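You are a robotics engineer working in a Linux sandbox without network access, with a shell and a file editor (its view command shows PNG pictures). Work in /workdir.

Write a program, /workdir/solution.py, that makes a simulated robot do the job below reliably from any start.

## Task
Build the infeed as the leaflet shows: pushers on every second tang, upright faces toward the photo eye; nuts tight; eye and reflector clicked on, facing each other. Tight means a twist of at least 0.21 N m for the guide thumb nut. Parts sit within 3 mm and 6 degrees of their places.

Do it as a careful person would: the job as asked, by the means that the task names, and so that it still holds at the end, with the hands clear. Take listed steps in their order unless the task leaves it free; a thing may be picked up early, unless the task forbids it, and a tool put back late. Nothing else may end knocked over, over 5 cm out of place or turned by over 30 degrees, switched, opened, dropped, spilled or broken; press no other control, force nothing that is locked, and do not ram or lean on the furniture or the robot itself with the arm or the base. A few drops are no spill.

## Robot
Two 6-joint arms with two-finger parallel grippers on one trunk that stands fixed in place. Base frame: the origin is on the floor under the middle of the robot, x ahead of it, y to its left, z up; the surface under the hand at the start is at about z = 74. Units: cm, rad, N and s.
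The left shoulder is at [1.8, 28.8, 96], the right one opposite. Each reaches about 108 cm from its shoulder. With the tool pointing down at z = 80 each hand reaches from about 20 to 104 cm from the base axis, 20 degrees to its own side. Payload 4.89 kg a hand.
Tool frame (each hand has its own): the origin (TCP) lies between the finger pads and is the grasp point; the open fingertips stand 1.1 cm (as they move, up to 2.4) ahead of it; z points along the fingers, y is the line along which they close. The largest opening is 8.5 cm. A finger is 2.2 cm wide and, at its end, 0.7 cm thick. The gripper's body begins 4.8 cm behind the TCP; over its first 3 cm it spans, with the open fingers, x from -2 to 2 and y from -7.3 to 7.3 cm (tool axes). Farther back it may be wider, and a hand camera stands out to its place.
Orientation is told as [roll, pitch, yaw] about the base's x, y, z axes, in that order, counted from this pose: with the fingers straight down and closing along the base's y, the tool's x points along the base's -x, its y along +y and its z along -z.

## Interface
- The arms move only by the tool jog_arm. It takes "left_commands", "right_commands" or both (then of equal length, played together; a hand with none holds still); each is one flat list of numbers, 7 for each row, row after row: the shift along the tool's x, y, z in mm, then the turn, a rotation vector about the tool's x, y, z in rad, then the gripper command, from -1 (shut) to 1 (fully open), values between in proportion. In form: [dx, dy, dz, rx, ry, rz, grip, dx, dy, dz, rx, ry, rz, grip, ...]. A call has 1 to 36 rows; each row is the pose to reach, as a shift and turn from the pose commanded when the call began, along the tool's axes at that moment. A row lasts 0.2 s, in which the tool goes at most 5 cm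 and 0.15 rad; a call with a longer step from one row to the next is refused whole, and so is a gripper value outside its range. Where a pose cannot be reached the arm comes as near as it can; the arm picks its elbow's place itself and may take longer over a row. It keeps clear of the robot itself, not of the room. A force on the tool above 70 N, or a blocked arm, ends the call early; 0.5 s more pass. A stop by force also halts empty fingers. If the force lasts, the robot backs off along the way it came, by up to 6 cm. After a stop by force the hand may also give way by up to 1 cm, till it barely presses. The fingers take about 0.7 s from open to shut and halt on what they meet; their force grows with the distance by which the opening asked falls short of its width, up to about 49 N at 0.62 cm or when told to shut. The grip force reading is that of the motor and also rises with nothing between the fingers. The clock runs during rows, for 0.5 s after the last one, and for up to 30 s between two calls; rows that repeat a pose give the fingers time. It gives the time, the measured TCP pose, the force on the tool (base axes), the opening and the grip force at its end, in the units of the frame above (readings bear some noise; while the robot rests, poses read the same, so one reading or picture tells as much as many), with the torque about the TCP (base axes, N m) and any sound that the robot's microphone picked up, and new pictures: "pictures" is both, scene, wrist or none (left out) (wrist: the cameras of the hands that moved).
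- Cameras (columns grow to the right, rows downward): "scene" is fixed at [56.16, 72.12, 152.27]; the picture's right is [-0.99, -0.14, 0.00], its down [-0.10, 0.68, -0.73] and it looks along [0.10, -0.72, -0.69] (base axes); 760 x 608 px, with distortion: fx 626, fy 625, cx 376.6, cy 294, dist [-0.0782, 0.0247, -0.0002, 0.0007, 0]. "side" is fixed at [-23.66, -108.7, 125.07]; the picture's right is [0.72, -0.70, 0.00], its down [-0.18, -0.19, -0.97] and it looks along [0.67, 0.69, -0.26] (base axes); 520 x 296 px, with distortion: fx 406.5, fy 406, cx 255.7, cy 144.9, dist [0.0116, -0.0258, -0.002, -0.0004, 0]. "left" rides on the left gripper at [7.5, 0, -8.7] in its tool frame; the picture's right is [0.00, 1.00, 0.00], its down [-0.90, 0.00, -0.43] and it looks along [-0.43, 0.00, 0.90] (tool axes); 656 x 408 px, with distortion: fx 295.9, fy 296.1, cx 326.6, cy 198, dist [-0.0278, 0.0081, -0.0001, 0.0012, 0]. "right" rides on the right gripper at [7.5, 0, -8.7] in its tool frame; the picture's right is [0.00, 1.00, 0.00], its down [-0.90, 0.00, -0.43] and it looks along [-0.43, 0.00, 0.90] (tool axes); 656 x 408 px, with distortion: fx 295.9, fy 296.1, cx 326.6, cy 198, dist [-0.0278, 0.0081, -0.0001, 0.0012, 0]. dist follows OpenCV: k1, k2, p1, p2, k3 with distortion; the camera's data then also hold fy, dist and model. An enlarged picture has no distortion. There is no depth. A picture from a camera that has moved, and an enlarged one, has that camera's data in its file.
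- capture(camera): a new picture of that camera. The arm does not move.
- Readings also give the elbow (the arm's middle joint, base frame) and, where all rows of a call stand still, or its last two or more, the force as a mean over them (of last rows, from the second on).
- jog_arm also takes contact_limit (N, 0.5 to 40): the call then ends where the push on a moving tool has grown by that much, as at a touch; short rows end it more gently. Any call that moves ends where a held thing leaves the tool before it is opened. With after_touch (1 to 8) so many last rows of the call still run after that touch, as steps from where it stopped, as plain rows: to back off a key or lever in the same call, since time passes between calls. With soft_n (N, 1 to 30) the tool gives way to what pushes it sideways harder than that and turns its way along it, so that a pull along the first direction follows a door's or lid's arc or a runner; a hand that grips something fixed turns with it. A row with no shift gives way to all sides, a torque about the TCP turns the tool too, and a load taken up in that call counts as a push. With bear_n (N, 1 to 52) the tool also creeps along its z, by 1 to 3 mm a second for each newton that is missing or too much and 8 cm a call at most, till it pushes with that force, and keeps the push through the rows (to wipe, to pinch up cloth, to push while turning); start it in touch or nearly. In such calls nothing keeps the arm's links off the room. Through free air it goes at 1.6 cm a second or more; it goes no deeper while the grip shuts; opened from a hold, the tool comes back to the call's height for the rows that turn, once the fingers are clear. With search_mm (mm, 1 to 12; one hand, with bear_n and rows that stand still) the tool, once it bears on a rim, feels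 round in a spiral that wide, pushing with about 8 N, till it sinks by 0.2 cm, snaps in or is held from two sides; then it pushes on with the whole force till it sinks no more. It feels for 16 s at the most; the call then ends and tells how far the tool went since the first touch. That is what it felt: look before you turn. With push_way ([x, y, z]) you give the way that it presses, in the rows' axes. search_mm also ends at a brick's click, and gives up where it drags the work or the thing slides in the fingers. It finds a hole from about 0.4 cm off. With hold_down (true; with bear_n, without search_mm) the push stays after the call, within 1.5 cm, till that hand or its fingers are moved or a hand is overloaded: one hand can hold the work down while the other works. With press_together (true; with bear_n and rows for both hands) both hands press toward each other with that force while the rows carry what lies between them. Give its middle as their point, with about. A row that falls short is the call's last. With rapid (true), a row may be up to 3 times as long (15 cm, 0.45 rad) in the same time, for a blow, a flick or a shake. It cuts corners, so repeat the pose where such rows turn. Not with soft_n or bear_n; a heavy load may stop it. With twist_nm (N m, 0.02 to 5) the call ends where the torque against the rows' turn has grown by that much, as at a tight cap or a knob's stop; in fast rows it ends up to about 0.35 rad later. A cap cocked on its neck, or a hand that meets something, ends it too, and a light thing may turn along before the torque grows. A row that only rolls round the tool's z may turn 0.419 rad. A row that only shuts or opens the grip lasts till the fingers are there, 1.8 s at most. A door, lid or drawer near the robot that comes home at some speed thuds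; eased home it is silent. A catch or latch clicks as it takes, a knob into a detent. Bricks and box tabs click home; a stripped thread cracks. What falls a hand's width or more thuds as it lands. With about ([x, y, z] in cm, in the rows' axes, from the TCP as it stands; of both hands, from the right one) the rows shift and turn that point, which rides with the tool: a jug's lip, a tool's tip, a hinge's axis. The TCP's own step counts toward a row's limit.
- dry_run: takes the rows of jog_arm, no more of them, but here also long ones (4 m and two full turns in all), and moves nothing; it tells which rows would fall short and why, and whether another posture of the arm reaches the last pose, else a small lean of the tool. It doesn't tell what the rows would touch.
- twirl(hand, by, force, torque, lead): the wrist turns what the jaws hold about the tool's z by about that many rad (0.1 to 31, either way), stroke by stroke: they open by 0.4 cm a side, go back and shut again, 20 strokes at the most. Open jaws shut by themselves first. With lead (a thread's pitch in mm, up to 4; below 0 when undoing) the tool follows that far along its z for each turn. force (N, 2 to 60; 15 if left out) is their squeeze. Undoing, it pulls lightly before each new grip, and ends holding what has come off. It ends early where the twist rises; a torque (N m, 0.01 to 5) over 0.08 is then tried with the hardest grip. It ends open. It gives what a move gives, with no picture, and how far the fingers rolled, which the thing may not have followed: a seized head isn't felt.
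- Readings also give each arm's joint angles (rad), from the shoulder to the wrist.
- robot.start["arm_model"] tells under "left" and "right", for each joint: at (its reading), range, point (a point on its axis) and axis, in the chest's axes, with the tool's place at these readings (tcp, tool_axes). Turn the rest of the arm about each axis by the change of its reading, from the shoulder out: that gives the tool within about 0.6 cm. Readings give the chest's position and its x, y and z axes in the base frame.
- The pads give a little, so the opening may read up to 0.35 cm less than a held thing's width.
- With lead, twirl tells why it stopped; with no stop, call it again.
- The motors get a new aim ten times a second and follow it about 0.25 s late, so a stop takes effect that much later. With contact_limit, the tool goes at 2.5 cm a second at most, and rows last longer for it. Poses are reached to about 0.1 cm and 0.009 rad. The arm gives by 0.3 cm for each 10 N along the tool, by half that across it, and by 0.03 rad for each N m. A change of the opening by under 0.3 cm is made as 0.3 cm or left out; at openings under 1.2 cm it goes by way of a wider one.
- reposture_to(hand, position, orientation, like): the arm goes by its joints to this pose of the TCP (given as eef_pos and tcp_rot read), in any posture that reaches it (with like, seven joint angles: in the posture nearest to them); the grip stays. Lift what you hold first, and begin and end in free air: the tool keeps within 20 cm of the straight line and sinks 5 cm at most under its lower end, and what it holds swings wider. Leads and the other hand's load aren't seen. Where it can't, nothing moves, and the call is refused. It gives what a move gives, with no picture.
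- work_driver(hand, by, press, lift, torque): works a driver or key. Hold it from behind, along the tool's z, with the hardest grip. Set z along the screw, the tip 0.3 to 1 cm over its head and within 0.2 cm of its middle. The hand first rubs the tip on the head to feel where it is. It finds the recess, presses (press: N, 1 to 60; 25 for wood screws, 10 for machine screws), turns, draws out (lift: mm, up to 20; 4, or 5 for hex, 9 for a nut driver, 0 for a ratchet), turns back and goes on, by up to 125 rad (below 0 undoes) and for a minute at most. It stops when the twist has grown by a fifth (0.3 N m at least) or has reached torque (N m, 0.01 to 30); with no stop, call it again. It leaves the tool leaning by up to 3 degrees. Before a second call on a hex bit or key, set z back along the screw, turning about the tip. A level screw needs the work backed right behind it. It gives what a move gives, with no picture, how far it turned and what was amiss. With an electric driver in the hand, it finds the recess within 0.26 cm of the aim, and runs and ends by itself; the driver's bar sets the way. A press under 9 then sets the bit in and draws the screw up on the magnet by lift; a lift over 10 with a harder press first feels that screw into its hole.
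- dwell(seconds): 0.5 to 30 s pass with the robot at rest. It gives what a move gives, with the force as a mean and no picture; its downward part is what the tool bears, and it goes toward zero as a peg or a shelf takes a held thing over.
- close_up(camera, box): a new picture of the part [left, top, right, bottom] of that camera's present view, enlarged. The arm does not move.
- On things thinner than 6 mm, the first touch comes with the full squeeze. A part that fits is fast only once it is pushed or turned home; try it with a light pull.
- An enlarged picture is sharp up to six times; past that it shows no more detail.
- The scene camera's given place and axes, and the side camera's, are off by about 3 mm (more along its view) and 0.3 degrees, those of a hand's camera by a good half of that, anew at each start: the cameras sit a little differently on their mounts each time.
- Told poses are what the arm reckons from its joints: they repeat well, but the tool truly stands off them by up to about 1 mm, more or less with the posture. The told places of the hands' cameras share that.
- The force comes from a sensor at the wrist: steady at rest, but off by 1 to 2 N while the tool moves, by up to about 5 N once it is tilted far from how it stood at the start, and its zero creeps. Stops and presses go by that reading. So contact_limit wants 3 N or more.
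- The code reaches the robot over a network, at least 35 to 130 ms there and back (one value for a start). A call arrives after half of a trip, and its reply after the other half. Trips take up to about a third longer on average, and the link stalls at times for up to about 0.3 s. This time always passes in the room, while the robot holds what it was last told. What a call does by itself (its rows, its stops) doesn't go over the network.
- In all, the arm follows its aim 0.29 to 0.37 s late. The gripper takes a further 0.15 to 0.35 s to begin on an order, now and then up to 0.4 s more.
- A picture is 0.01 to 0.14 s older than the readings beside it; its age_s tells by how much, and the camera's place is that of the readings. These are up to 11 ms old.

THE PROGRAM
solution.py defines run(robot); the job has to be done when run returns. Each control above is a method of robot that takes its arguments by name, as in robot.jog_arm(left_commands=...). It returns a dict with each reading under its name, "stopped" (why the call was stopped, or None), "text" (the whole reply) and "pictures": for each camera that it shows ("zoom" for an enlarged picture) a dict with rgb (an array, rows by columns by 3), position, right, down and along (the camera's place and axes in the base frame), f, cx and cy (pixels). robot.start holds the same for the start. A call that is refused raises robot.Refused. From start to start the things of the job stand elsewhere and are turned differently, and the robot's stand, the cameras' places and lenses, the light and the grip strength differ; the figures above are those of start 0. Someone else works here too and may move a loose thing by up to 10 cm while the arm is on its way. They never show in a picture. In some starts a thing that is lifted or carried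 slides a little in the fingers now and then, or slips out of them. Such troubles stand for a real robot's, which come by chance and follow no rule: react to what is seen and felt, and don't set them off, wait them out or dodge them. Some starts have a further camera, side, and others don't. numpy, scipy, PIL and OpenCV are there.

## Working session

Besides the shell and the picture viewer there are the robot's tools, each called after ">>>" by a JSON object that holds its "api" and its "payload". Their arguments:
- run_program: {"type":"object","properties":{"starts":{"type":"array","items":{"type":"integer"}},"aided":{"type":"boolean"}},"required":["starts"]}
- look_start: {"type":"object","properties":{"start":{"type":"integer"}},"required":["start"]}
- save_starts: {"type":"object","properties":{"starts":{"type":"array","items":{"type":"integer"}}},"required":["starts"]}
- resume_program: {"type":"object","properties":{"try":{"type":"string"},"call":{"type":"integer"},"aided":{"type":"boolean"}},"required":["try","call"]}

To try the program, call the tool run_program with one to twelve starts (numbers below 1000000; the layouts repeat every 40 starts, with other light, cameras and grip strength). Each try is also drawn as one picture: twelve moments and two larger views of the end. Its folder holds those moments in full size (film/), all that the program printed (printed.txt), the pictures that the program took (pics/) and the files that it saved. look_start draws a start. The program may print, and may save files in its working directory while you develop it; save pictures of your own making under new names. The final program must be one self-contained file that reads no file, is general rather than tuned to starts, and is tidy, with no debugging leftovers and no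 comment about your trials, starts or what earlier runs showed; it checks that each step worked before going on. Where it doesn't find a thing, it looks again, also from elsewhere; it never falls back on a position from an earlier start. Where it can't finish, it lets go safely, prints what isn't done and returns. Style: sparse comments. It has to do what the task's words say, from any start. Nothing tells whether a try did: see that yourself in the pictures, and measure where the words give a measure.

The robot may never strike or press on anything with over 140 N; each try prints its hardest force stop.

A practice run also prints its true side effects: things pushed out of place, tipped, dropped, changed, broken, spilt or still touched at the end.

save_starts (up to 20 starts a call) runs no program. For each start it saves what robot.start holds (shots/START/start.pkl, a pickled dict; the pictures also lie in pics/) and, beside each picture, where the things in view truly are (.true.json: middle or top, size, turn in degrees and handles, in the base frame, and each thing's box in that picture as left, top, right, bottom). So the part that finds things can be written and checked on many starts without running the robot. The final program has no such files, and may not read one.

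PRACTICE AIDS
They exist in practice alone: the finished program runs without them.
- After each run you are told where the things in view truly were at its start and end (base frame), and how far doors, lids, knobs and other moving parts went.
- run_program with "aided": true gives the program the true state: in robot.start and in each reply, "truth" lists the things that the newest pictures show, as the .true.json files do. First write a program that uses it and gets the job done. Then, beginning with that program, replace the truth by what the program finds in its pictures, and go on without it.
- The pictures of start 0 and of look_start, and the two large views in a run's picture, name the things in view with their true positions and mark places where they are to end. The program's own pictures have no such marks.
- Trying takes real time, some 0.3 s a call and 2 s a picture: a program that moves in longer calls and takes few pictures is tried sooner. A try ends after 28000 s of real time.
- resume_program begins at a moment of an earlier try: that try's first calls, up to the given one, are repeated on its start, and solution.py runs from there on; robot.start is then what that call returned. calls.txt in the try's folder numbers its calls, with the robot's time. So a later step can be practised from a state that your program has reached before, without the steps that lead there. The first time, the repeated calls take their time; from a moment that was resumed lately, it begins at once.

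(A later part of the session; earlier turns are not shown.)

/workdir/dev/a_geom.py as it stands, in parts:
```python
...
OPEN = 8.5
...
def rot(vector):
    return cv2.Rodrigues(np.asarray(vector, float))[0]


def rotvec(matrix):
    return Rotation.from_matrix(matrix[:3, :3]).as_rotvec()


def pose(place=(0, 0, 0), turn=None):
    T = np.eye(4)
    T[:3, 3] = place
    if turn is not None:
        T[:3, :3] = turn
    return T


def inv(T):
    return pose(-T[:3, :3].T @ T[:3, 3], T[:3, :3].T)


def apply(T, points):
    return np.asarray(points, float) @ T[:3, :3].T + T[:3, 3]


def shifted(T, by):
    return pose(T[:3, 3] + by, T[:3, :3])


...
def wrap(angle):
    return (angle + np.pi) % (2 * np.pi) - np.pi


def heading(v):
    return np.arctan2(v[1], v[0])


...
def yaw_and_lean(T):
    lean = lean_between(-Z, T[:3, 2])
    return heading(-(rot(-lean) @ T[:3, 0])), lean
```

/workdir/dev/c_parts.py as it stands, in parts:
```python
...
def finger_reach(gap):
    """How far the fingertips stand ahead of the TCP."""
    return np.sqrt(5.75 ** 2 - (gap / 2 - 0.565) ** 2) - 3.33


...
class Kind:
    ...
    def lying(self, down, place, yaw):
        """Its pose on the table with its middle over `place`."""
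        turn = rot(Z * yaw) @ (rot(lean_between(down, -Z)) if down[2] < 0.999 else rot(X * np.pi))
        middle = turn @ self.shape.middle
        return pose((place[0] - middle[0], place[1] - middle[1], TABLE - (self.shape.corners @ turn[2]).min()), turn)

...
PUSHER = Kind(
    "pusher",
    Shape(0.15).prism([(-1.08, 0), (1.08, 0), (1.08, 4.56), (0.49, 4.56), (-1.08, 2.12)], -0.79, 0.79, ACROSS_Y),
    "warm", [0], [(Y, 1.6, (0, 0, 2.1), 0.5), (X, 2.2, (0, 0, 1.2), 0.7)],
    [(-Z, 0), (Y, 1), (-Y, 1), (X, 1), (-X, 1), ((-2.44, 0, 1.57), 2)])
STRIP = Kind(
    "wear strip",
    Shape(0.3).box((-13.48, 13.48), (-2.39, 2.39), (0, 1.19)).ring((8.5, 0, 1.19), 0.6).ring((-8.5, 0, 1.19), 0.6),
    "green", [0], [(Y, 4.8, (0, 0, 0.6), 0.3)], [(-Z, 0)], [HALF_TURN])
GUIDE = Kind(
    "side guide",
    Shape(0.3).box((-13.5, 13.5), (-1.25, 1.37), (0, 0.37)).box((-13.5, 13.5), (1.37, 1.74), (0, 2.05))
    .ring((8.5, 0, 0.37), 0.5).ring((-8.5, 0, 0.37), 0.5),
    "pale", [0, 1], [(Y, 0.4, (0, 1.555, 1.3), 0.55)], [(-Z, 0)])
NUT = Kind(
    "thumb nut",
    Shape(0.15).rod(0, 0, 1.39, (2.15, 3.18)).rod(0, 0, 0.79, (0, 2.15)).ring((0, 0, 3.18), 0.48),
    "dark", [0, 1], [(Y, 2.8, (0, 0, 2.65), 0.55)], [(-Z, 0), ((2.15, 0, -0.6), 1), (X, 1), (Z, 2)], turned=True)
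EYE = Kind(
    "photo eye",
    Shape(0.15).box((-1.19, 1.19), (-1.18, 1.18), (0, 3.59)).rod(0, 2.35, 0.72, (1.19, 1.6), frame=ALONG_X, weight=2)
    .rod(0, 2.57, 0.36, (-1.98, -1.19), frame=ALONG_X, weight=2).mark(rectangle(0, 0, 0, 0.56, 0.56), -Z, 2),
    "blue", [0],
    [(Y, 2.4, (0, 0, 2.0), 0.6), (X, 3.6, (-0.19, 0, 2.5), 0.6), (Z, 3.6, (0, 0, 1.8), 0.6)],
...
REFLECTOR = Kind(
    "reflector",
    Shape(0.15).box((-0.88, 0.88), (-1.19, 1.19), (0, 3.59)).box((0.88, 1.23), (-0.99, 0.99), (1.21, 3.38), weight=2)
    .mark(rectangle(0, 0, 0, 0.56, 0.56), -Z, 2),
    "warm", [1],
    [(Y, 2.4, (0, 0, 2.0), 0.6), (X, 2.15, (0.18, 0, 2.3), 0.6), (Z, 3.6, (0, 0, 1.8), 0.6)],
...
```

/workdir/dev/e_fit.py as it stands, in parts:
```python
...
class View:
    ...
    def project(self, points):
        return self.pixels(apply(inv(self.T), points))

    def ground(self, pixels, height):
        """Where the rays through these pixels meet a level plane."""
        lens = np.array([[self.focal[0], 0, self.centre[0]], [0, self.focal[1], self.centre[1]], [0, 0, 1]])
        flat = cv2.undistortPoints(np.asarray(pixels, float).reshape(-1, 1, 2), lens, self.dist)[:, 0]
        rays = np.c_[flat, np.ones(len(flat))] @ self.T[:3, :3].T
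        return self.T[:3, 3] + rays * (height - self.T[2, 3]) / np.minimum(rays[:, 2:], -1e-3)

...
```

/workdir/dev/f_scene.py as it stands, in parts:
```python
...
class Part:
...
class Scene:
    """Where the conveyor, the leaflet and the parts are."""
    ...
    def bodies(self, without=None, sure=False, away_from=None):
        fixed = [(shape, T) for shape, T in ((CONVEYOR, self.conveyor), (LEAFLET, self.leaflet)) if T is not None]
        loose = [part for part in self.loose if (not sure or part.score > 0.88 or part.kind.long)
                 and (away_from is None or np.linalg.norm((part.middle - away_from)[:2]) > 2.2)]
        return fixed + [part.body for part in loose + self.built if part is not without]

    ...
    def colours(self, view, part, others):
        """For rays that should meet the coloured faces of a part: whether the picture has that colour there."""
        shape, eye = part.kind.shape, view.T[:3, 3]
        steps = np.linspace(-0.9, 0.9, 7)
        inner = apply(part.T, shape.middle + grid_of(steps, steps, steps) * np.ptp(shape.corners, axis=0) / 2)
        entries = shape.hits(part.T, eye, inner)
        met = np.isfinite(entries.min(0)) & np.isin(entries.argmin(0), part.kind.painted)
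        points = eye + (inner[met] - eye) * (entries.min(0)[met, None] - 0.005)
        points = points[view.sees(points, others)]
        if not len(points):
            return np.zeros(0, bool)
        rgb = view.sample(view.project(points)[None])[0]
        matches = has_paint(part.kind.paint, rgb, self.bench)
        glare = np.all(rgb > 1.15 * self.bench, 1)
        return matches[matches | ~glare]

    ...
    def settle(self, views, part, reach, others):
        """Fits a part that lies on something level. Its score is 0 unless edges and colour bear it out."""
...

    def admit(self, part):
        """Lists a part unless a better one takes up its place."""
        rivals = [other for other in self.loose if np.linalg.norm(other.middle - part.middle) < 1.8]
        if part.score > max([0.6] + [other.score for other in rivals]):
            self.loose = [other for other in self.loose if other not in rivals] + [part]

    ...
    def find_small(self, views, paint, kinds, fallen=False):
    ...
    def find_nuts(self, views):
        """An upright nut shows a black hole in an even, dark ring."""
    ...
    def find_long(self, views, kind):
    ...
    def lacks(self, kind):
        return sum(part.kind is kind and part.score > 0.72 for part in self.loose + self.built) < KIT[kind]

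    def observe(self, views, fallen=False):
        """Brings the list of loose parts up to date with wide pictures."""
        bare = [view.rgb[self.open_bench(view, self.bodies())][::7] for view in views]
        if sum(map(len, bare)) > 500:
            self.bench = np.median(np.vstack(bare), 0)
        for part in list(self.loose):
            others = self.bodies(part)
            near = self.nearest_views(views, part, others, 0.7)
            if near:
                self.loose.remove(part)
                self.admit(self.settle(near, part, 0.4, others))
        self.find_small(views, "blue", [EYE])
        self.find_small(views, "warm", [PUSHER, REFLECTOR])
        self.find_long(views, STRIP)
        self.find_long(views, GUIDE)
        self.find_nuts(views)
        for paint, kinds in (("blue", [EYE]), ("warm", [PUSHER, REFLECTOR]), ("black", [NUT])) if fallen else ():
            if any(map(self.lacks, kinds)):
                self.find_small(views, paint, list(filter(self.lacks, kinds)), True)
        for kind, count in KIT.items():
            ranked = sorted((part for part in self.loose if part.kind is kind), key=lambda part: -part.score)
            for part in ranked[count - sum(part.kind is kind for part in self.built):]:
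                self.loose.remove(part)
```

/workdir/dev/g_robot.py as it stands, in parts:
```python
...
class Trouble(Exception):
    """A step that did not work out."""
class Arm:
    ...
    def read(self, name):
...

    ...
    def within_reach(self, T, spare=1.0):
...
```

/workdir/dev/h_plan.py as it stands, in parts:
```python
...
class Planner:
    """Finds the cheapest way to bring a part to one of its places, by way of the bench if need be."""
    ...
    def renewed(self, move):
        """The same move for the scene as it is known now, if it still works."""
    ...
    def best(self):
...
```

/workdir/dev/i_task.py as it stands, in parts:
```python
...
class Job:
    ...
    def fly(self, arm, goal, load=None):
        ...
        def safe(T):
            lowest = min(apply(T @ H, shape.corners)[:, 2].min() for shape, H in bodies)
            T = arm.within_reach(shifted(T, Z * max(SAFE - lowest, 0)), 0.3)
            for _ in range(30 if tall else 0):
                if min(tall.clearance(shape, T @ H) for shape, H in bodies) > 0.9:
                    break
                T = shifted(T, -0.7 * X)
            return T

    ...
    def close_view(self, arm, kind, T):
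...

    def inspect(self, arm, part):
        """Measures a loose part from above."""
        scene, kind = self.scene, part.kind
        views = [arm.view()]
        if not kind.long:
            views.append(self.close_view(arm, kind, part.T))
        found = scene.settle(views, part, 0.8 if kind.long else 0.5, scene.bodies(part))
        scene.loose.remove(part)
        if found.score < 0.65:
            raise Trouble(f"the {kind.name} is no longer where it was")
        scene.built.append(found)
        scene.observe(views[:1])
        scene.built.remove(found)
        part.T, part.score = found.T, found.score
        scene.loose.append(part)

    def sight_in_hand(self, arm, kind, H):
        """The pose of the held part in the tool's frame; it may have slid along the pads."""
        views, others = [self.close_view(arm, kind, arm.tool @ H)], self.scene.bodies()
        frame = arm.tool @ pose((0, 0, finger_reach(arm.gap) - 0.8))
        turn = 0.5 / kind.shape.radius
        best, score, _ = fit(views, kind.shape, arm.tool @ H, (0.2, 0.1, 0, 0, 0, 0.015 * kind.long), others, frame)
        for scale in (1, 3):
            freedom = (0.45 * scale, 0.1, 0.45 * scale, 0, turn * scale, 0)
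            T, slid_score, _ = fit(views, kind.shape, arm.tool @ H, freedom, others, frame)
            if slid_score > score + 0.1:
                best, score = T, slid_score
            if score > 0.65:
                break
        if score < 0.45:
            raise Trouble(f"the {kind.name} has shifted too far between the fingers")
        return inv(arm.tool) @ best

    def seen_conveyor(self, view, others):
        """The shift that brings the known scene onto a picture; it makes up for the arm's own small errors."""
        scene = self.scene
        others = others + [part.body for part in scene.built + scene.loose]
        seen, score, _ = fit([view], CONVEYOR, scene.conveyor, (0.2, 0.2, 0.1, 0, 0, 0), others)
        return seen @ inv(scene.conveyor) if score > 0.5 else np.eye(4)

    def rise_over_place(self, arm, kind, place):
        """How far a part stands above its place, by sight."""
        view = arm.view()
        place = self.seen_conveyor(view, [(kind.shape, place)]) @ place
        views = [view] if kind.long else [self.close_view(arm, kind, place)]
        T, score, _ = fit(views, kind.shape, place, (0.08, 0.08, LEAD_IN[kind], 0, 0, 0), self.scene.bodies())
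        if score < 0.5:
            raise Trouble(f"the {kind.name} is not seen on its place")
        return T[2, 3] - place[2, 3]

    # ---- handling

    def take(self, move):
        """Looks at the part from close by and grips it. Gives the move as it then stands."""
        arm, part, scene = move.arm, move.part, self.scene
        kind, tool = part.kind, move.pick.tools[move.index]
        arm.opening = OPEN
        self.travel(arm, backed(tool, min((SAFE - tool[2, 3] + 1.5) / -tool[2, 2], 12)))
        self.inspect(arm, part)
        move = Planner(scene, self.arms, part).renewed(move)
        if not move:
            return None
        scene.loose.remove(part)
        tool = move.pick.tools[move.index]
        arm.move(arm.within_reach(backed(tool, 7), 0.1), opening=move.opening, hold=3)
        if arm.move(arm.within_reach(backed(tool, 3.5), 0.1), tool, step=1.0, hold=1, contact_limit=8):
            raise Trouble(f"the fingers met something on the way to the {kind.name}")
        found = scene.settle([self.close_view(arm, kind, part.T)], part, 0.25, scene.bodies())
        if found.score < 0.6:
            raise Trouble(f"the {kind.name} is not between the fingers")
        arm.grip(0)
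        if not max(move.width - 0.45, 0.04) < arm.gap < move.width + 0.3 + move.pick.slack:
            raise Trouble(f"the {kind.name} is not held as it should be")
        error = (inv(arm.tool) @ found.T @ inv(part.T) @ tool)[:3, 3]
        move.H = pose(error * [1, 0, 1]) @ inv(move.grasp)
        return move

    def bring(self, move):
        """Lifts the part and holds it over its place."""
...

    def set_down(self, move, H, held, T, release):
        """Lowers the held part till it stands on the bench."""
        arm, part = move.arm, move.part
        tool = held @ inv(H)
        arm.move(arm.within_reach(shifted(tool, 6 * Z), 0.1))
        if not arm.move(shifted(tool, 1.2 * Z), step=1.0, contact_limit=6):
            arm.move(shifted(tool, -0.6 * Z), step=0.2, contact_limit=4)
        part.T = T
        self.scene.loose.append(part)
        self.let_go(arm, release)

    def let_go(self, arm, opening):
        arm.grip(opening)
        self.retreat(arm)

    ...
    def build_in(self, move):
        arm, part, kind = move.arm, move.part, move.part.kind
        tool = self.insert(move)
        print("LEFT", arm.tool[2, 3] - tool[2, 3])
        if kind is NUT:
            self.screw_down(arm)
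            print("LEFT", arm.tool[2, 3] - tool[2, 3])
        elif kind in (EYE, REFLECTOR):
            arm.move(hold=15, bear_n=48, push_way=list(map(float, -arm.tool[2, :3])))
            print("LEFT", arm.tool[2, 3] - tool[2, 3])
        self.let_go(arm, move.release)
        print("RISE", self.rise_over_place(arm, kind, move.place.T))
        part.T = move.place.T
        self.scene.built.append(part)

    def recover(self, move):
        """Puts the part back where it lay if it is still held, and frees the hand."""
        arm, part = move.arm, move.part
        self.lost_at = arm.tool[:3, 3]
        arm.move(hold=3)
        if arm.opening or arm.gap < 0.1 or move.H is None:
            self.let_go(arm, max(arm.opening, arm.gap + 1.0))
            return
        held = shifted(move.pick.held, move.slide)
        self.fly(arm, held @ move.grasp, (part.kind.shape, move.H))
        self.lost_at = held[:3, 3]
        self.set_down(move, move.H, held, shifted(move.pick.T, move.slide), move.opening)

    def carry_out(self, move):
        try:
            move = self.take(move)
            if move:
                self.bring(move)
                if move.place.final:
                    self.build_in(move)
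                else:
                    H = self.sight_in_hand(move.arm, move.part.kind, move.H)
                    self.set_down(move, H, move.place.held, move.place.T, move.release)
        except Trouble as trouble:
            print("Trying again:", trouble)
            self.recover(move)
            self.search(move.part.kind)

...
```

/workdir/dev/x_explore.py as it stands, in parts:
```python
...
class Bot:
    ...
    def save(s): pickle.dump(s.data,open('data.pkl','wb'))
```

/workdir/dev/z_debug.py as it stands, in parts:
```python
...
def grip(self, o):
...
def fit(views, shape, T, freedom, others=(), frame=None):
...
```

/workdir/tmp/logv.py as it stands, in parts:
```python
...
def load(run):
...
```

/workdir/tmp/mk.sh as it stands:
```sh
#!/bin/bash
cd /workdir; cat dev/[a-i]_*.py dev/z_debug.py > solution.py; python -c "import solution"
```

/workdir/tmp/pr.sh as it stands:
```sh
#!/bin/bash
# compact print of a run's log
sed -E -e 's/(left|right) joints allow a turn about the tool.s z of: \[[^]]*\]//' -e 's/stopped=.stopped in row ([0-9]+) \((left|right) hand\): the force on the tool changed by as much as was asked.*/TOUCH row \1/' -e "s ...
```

View /workdir/tmp/a.png

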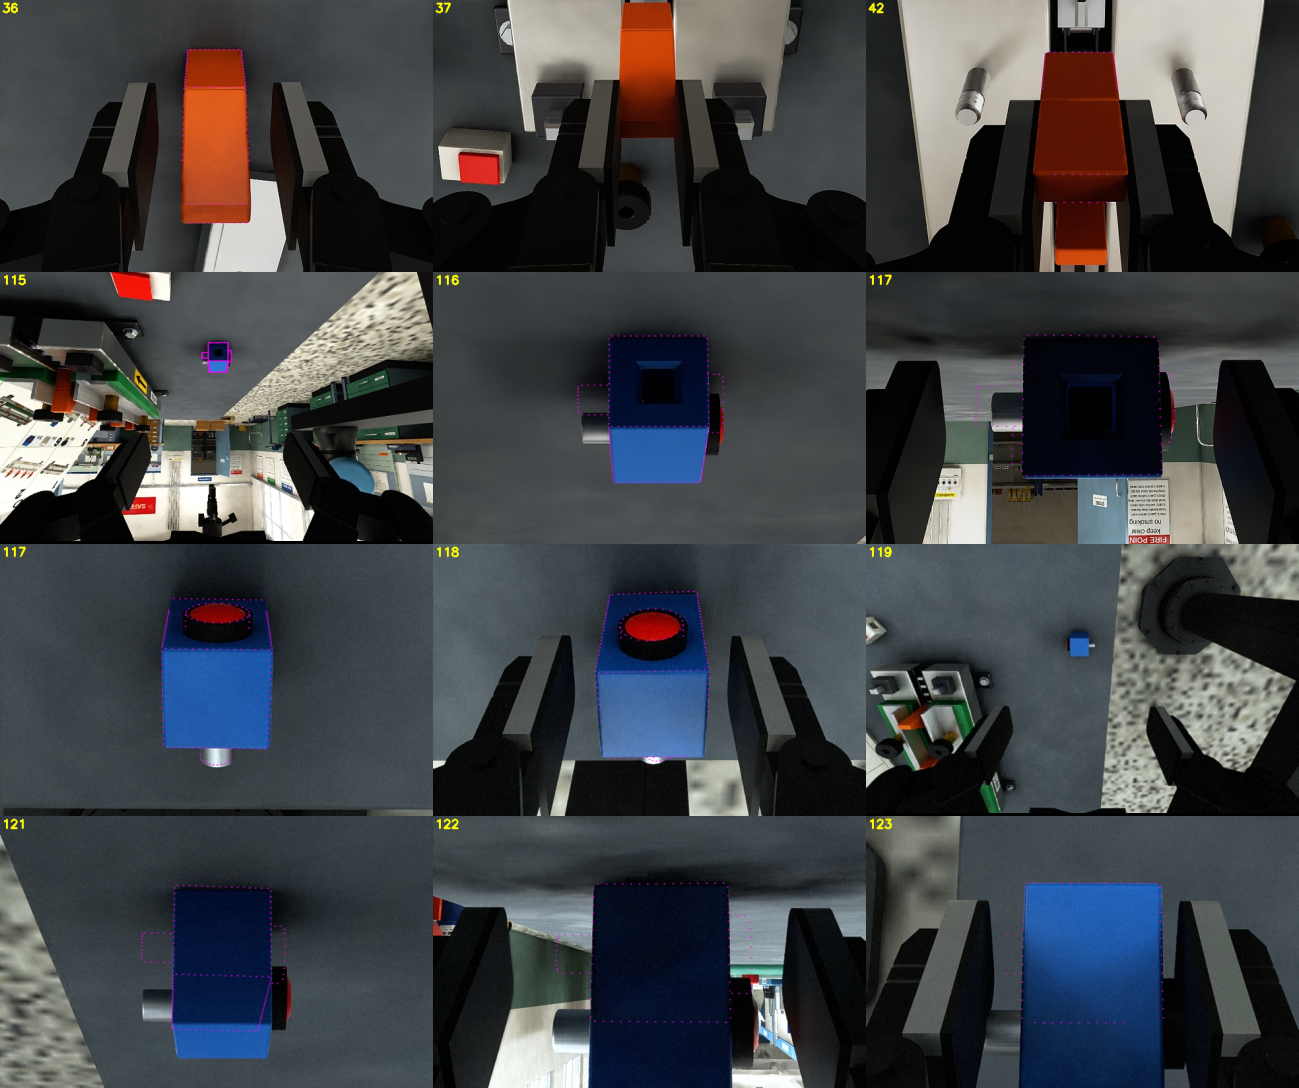

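```bash
cd /workdir && cat > tmp/stat.py <<'EOF'
import re,sys,glob,collections,numpy as np,os
d=collections.defaultdict(list)
for pat in sys.argv[1:]:
  for r in glob.glob(f'/workdir/runs/{pat}'):
    f=r+'/log.txt' if os.path.exists(r+'/log.txt') else r+'/printed.txt'
    prev=None
    for l in open(f):
        m=re.match(r'\s+fit (\w+) (.*?) v(\[.*?\]) d\[(.*?)\] r\[(.*?)\] s([\d.]+) n(\d+)',l)
        if m:
            key=(m[1],m[2]); 
            if prev==(key,m[3]): key=(m[1]+'2',m[2])
            prev=((m[1],m[2]),m[3]); d[key].append(float(m[6]))
for k,v in sorted(d.items()):
    v=np.sort(v); print(k,len(v),'low',v[:7],'med',np.median(v).round(2))
EOF
python tmp/stat.py '011_*'; cat > tmp/t1.py <<'EOF'
exec(open('/workdir/tmp/logv.py').read().split("if __name__")[0])
vs,L=load('011_start6')
f=[f for f in L['fits'] if f[2]==[118]][0]
sc=Scene(); sc.bench=L['states'][315]['bench']; print(sc.bench,L['states'][303]['bench'])
p=Part(EYE,f[4]); m=sc.colours(vs[118],p,[]); print(len(m),m.mean()); print(vs[118].rgb[250:330:20,330], vs[118].rgb[100:190:20,270],vs[118].rgb[30,30])
for st in (0,5,6,13):
    vs,L=load(f'011_start{st}'); prev=None
    for f in L['fits']:
        if f[0]=='sight_in_hand':
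            if prev and prev[2]==f[2] and f[5]>prev[5]+0.035:
                D=inv(prev[4])@f[4]; print(st,f[1],f[2],f'{prev[5]:.2f} {f[5]:.2f}',D[:3,3],np.degrees(rotvec(D)).round(1))
            prev=f
EOF
python tmp/t1.py
```

```text
('inspect', 'photo eye') 15 low [0.39 0.43 0.67 0.73 0.75 0.75 0.75] med 0.75
('inspect', 'pusher') 17 low [0.77 0.78 0.81 0.82 0.83 0.83 0.83] med 0.84
('inspect', 'reflector') 7 low [0.81 0.84 0.86 0.88 0.91 0.92 0.93] med 0.88
('inspect', 'side guide') 8 low [0.76 0.82 0.84 0.84 0.85 0.88 0.9 ] med 0.84
('inspect', 'thumb nut') 17 low [0.7  0.73 0.74 0.74 0.74 0.75 0.76] med 0.76
('inspect', 'wear strip') 9 low [0.68 0.71 0.74 0.75 0.75 0.75 0.76] med 0.75
('rise_over_place', 'photo eye') 3 low [0.76 0.78 0.82] med 0.78
('rise_over_place', 'pusher') 16 low [0.71 0.73 0.81 0.87 0.88 0.89 0.89] med 0.91
('rise_over_place', 'reflector') 3 low [0.88 0.9  0.91] med 0.9
('rise_over_place', 'side guide') 8 low [0.63 0.73 0.8  0.8  0.84 0.84 0.85] med 0.82
('rise_over_place', 'thumb nut') 16 low [0.7  0.73 0.74 0.74 0.74 0.75 0.75] med 0.76
('rise_over_place', 'wear strip') 8 low [0.8  0.82 0.83 0.84 0.85 0.87 0.87] med 0.84
('seen_conveyor', 'conveyor') 113 low [0.61 0.64 0.64 0.67 0.67 0.68 0.68] med 0.78
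('sight_in_hand', 'photo eye') 12 low [0.68 0.69 0.74 0.74 0.75 0.77 0.77] med 0.77
('sight_in_hand', 'pusher') 36 low [0.37 0.63 0.74 0.74 0.74 0.74 0.75] med 0.79
('sight_in_hand', 'reflector') 10 low [0.84 0.84 0.86 0.86 0.87 0.87 0.87] med 0.87
('sight_in_hand', 'side guide') 18 low [0.57 0.61 0.65 0.66 0.74 0.77 0.78] med 0.8
('sight_in_hand', 'thumb nut') 32 low [0.62 0.62 0.63 0.64 0.64 0.65 0.66] med 0.69
('sight_in_hand', 'wear strip') 16 low [0.63 0.64 0.75 0.76 0.76 0.78 0.79] med 0.8
('sight_in_hand2', 'photo eye') 12 low [0.69 0.73 0.75 0.78 0.79 0.79 0.8 ] med 0.8
('sight_in_hand2', 'pusher') 37 low [0.56 0.58 0.7  0.73 0.76 0.79 0.79] med 0.86
('sight_in_hand2', 'reflector') 10 low [0.84 0.84 0.87 0.89 0.9  0.92 0.93] med 0.91
('sight_in_hand2', 'side guide') 20 low [0.64 0.66 0.68 0.73 0.75 0.75 0.77] med 0.79
('sight_in_hand2', 'thumb nut') 38 low [0.49 0.59 0.6  0.65 0.66 0.66 0.66] med 0.71
('sight_in_hand2', 'wear strip') 16 low [0.7  0.77 0.79 0.8  0.8  0.81 0.82] med 0.83
('take', 'photo eye') 14 low [0.02 0.05 0.45 0.56 0.71 0.75 0.75] med 0.78
('take', 'pusher') 17 low [0.75 0.82 0.83 0.84 0.84 0.85 0.85] med 0.85
('take', 'reflector') 7 low [0.88 0.88 0.88 0.88 0.9  0.93 0.95] med 0.88
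('take', 'side guide') 8 low [0.72 0.73 0.76 0.8  0.8  0.8  0.85] med 0.8
('take', 'thumb nut') 17 low [0.01 0.74 0.75 0.76 0.76 0.76 0.76] med 0.77
('take', 'wear strip') 8 low [0.84 0.85 0.87 0.87 0.88 0.89 0.91] med 0.88
[73. 84. 89.] [ 84.  96. 102.]
259 0.6332046332046332
[[ 68. 105. 165.]
 [ 72. 114. 170.]
 [ 83. 122. 180.]
 [ 87. 125. 185.]] [[  3.  27.  73.]
 [  3.  31.  77.]
 [  2.  26.  67.]
 [  5.  37.  90.]
 [  6.  45. 106.]] [84. 94. 97.]
0 pusher [21] 0.84 0.90 [0.14 0.   0.12] [ 0.  -6.9  0. ]
0 pusher [22] 0.80 0.86 [ 0.28 -0.    0.44] [ 0.  -5.6  0. ]
0 pusher [29] 0.83 0.89 [ 0.02  0.   -0.03] [ 0.  -0.6  0. ]
0 pusher [30] 0.81 0.87 [0.06 0.   0.1 ] [ 0.  -0.1  0. ]
0 pusher [37] 0.79 0.83 [-0.01 -0.   -0.06] [-0.   1.5  0. ]
0 pusher [38] 0.75 0.81 [-0.04  0.    0.07] [-0. -0. -0.]
0 side guide [66] 0.61 0.75 [0.02 0.02 0.3 ] [ 0.   2.8 -0.1]
0 side guide [69] 0.57 0.64 [0.02 0.04 0.26] [ 0.  -0.4  0.1]
0 side guide [69] 0.64 0.73 [-0.05  0.   -0.2 ] [ 0.   5.4 -0. ]
0 side guide [71] 0.66 0.79 [-0.04  0.   -0.09] [ 0.   5.3 -0. ]
0 side guide [77] 0.80 0.84 [0.01 0.01 0.06] [ 0.   0.9 -0.1]
0 thumb nut [91] 0.66 0.71 [ 0.03 -0.1  -0.2 ] [0.3 0.1 0. ]
0 thumb nut [92] 0.66 0.72 [ 0.03 -0.11 -0.2 ] [ 0.  0. -0.]
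0 thumb nut [99] 0.64 0.69 [ 0.1  -0.03 -0.17] [-0.  -0.2  0. ]
0 thumb nut [100] 0.66 0.71 [ 0.09 -0.01 -0.15] [-0.1 -0.2 -0. ]
0 photo eye [120] 0.74 0.78 [0.02 0.   0.12] [-0.   0.9  0. ]
5 pusher [21] 0.78 0.89 [ 0.07 -0.   -0.22] [ 0.   2.5 -0. ]
5 pusher [22] 0.79 0.85 [ 0.04  0.   -0.15] [ 0.   1.7 -0. ]
5 pusher [30] 0.81 0.89 [0.06 0.   0.08] [ 0.  -0.2  0. ]
5 pusher [37] 0.83 0.92 [-0.01  0.   -0.11] [ 0.  -1.2  0. ]
5 pusher [38] 0.76 0.89 [0.21 0.01 0.26] [ 0.  -6.4  0. ]
5 pusher [40] 0.79 0.85 [0.01 0.   0.  ] [ 0. -1.  0.]
5 pusher [42] 0.74 0.88 [-0.03 -0.   -0.1 ] [ 0.  -1.3  0. ]
5 pusher [49] 0.80 0.88 [-0.01 -0.   -0.09] [-0.   1.7  0. ]
5 pusher [50] 0.76 0.85 [ 0.08  0.   -0.2 ] [-0.   2.4  0. ]
5 side guide [75] 0.74 0.78 [-0.03  0.06  0.15] [ 0.  -0.9  0.4]
5 thumb nut [89] 0.72 0.77 [ 0.04 -0.07 -0.12] [-0.5 -0.3 -0. ]
5 thumb nut [90] 0.74 0.79 [ 0.06 -0.09 -0.15] [-0.3 -0.2  0. ]
5 thumb nut [97] 0.69 0.74 [ 0.09 -0.03 -0.19] [ 0.  0. -0.]
5 thumb nut [98] 0.70 0.74 [ 0.09 -0.03 -0.19] [0.1 0.2 0. ]
5 photo eye [113] 0.69 0.73 [-0.08  0.12 -0.01] [ 0. -0.  1.]
5 photo eye [129] 0.75 0.79 [ 0.05 -0.    0.15] [-0.   0.7 -0. ]
5 reflector [141] 0.90 0.93 [-0.01 -0.   -0.02] [-0.   0.7  0. ]
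5 reflector [142] 0.90 0.94 [-0.01 -0.   -0.02] [-0.   0.8  0. ]
6 pusher [21] 0.75 0.90 [ 0.07 -0.   -0.04] [ 0.  -8.2  0. ]
6 pusher [22] 0.74 0.86 [-0.04 -0.01 -0.12] [ 0.  -1.3  0. ]
6 pusher [24] 0.74 0.85 [-0.04  0.01 -0.11] [ 0.  -1.4  0. ]
6 pusher [31] 0.79 0.91 [ 0.   -0.   -0.03] [ 0.  -1.4  0. ]
6 pusher [32] 0.77 0.89 [ 0.06 -0.    0.09] [ 0.  -0.7  0. ]
6 pusher [39] 0.75 0.87 [ 0.06 -0.   -0.21] [-0.   2.9  0. ]
6 pusher [40] 0.63 0.76 [ 0.09 -0.01 -0.24] [-0.   2.9  0. ]
6 pusher [47] 0.83 0.89 [ 0.02  0.   -0.11] [-0.  2.  0.]
6 pusher [48] 0.75 0.83 [ 0.01 -0.   -0.06] [-0.   1.4  0. ]
6 wear strip [60] 0.76 0.83 [ 0.03  0.01 -0.06] [-0.  -1.6 -0.1]
6 wear strip [61] 0.79 0.86 [0.01 0.01 0.01] [-0.  -0.8 -0.1]
13 pusher [21] 0.82 0.86 [-0.04  0.    0.06] [-0.   0.3 -0. ]
13 pusher [22] 0.80 0.84 [-0.04  0.    0.08] [-0.  -0.1  0. ]
13 pusher [37] 0.37 0.56 [-0.57  0.01 -0.49] [ 0.  11.3 -0. ]
13 pusher [42] 0.84 0.90 [-0.13 -0.   -0.27] [ 0.  -0.3 -0. ]
13 pusher [43] 0.83 0.91 [-0.08 -0.   -0.15] [0.  0.2 0. ]
13 wear strip [63] 0.63 0.85 [ 0.03  0.11 -0.41] [-0.  -0.4 -0.6]
13 wear strip [64] 0.64 0.86 [ 0.01  0.11 -0.34] [ 0.   0.5 -0.6]
13 thumb nut [90] 0.65 0.71 [ 0.08 -0.   -0.12] [-0.  -0.6  0. ]
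13 thumb nut [98] 0.62 0.68 [ 0.09 -0.01 -0.13] [-0.  -0.6  0. ]
13 thumb nut [99] 0.67 0.73 [ 0.08 -0.01 -0.13] [-0.  -0.6  0. ]
13 photo eye [127] 0.78 0.82 [-0.19  0.03  0.46] [-0.  -0.9 -0. ]
13 reflector [142] 0.87 0.92 [ 0.03 -0.   -0.08] [ 0.  1. -0.]
13 reflector [143] 0.87 0.94 [ 0.04  0.   -0.1 ] [0.  1.1 0. ]
```

```bash
cd /workdir && python - <<'EOF'
s=open('dev/f_scene.py').read()
s=s.replace("""        glare = np.all(rgb > 1.15 * self.bench, 1)
""","""        relative = rgb / self.bench
        glare = (relative.min(1) > 0.75) & (relative.min(1) + relative.max(1) > 2.3)
""")
s=s.replace("""    def admit(self, part):""","""    def reconsider(self, views, part, others):
        \"\"\"Of all the ways in which a part may lie at its spot, the one that fits the pictures best.\"\"\"
        kind, pixel = part.kind, views[-1].project(part.middle)
        bearing = heading(part.T[:, 2 if abs(part.T[2, 2]) < 0.7 else 0])
        found = [part]
        for (down, _), quarter in itertools.product(kind.rests, range(4)):
            T = kind.lying(down, (0, 0), 0)
            place = views[-1].ground([pixel], apply(T, kind.shape.middle)[2])[0]
            T = kind.lying(down, place, bearing - heading(T[:, 2 if abs(T[2, 2]) < 0.7 else 0]) + quarter * np.pi / 2)
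            found.append(self.settle(views, Part(kind, T), 0.6, others))
        return max(found, key=lambda other: other.score + 0.02 * (other is part))

    def admit(self, part):""")
s=s.replace("""        self.find_small(views, "blue", [EYE])
        self.find_small(views, "warm", [PUSHER, REFLECTOR])
        self.find_long(views, STRIP)
        self.find_long(views, GUIDE)
        self.find_nuts(views)
        for paint, kinds in (("blue", [EYE]), ("warm", [PUSHER, REFLECTOR]), ("black", [NUT])) if fallen else ():
            if any(map(self.lacks, kinds)):
                self.find_small(views, paint, list(filter(self.lacks, kinds)), True)
""","""        self.find_small(views, "blue", [EYE], fallen)
        self.find_small(views, "warm", [PUSHER, REFLECTOR], fallen)
        self.find_long(views, STRIP)
        self.find_long(views, GUIDE)
        self.find_nuts(views)
        if fallen and self.lacks(NUT):
            self.find_small(views, "black", [NUT], True)
""")
open('dev/f_scene.py','w').write(s)

s=open('dev/i_task.py').read()
a=s.index("    def inspect(self"); b=s.index("    def seen_conveyor")
s=s[:a]+'''    def inspect(self, arm, part):
        """Measures a loose part from above, and what lies round it. False if it lies otherwise than was thought."""
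        scene, kind = self.scene, part.kind
        scene.loose.remove(part)
        views = [arm.view()]
        if not kind.long:
            views.append(self.close_view(arm, kind, part.T))
        found = first = scene.settle(views, part, 0.8 if kind.long else 0.5, scene.bodies())
        if kind in (EYE, REFLECTOR) or found.score < 0.95 and not kind.long:
            found = scene.reconsider(views, found if found.score else part, scene.bodies())
        if found.score < 0.85:
            raise Trouble(f"the {kind.name} is no longer where it was")
        scene.built.append(found)
        scene.observe(views[:1])
        scene.built.remove(found)
        part.T, part.score = found.T, found.score
        scene.loose.append(part)
        return np.linalg.norm(rotvec(inv(first.T) @ found.T)) < 0.3

    def sight_in_hand(self, arm, kind, H):
        """The pose of the held part in the tool's frame; it may have slid along the pads."""
        views, others = [self.close_view(arm, kind, arm.tool @ H)], self.scene.bodies()
        frame, swing = arm.tool @ pose((0, 0, finger_reach(arm.gap) - 0.8)), 0.015 * kind.long
        T, score, _ = fit(views, kind.shape, arm.tool @ H, (0.2, 0.12, 0, 0, 0, swing), others, frame)
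        if score < 0.7 or kind.long:
            slid, slid_score, _ = fit(views, kind.shape, arm.tool @ H, (0.4, 0.12, 0.4, 0, 0.12, swing), others, frame)
            if slid_score > score + 0.08:
                T, score = slid, slid_score
        if score < 0.58:
            raise Trouble(f"the {kind.name} has slid between the fingers")
        return inv(arm.tool) @ T

'''+s[b:]
a=s.index("    def rise_over_place"); b=s.index("    # ---- handling")
s=s[:a]+'''    def check_place(self, arm, kind, place):
        view = arm.view()
        place = self.seen_conveyor(view, [(kind.shape, place)]) @ place
        views = [view] if kind.long else [self.close_view(arm, kind, place)]
        if fit(views, kind.shape, place, (0.1, 0.1, 0.3, 0, 0, 0.01 * kind.long), self.scene.bodies())[1] < 0.55:
            raise Trouble(f"the {kind.name} is not seen on its place")

'''+s[b:]
s=s.replace("""        self.inspect(arm, part)
        move = Planner(scene, self.arms, part).renewed(move)
""","""        move = self.inspect(arm, part) and Planner(scene, self.arms, part).renewed(move)
""")
s=s.replace("""        found = scene.settle([self.close_view(arm, kind, part.T)], part, 0.25, scene.bodies())
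        if found.score < 0.6:
""","""        freedom = (0.25, 0.25, 0, 0, 0, 0.25 / kind.shape.radius * (not kind.turned))
        seen, score, _ = fit([self.close_view(arm, kind, part.T)], kind.shape, part.T, freedom, scene.bodies())
        if score < 0.5:
""").replace("inv(arm.tool) @ found.T @ inv(part.T)","inv(arm.tool) @ seen @ inv(part.T)")
s=s.replace("""        print("RISE", self.rise_over_place(arm, kind, move.place.T))
""","""        self.check_place(arm, kind, move.place.T)
""")
a=s.index("    def set_down"); b=s.index("    def let_go")
s=s[:a]+'''    def set_down(self, move, held, T, release):
        """Lowers the held part till it bears on the bench."""
        arm, part = move.arm, move.part
        tool = held @ inv(move.H)
        stages = [arm.within_reach(shifted(tool, up * Z), 0.1) for up in (6, 3, 1.2)]
        if not arm.move(*stages, step=1.0, contact_limit=6):
            arm.move(shifted(tool, -0.6 * Z), step=0.2, contact_limit=4)
        part.T = T
        self.scene.loose.append(part)
        self.let_go(arm, release)

'''+s[b:]
s=s.replace("self.set_down(move, move.H, held, shifted","self.set_down(move, held, shifted")
s=s.replace("""                    H = self.sight_in_hand(move.arm, move.part.kind, move.H)
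                    self.set_down(move, H, move.place.held""","""                    self.set_down(move, move.place.held""")
s=s.replace("self.let_go(arm, max(arm.opening, arm.gap + 1.0))","self.let_go(arm, max(arm.opening, min(arm.gap + 0.6, OPEN)))")
s=s.replace("""            move = self.take(move)
            if move:
                self.bring(move)""","""            taken = self.take(move)
            if taken:
                move = taken
                self.bring(move)""")
s=s.replace("lowest = min(apply(T @ H, shape.corners)[:, 2].min() for shape, H in bodies)","lowest = min(apply(T @ H, shape.corners)[:, 2].min() for shape, H in bodies) - 1.0 * bool(load)")
open('dev/i_task.py','w').write(s)

s=open('dev/z_debug.py').read()
s=s.replace("""LOG = {""","""_out = open('log.txt', 'w'); _print = print
def print(*a):
    _print(*a, file=_out, flush=True)
    if str(a[0]).startswith(('Trying', 'Not done', 'real', 'TORQUE')): _print(*[str(b)[:90] for b in a])
LOG = {""")
s+='''_recover = Job.recover
def recover(self, move):
    import PIL.Image
    p, = move.arm.robot.capture(camera='scene')['pictures'].values(); LOG['n'] += 1
    PIL.Image.fromarray(p['rgb']).save(f"trouble_{LOG['n']}.png")
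    print(f"   #{LOG['n']} RECOVER tcp {move.arm.tool[:3, 3]} conveyor {self.scene.conveyor[:3, 3]}")
    return _recover(self, move)
Job.recover = recover
_screw = Job.screw_down
def screw_down(self, arm):
    _screw(self, arm)
    if 'torque' not in LOG:
        LOG['torque'] = 1; t0 = arm.read('ft_torque')[2]; arm.grip(0); out = []; y0 = yaw_and_lean(arm.tool)[0]; base = arm.aim
        for k in range(1, 12):
            arm.move(base @ pose(turn=rot(Z * 0.012 * k)), hold=2); tq = arm.read('ft_torque')[2] - t0
            out.append(f"{wrap(y0 - yaw_and_lean(arm.tool)[0]):.3f}:{tq:.2f}")
            if abs(tq) > 0.4: break
        print('TORQUE', *out)
Job.screw_down = screw_down
'''
open('dev/z_debug.py','w').write(s)
EOF
sed -i 's#/printed.txt#/log.txt#' tmp/pr.sh; tmp/mk.sh
```

```text
(no output)
```

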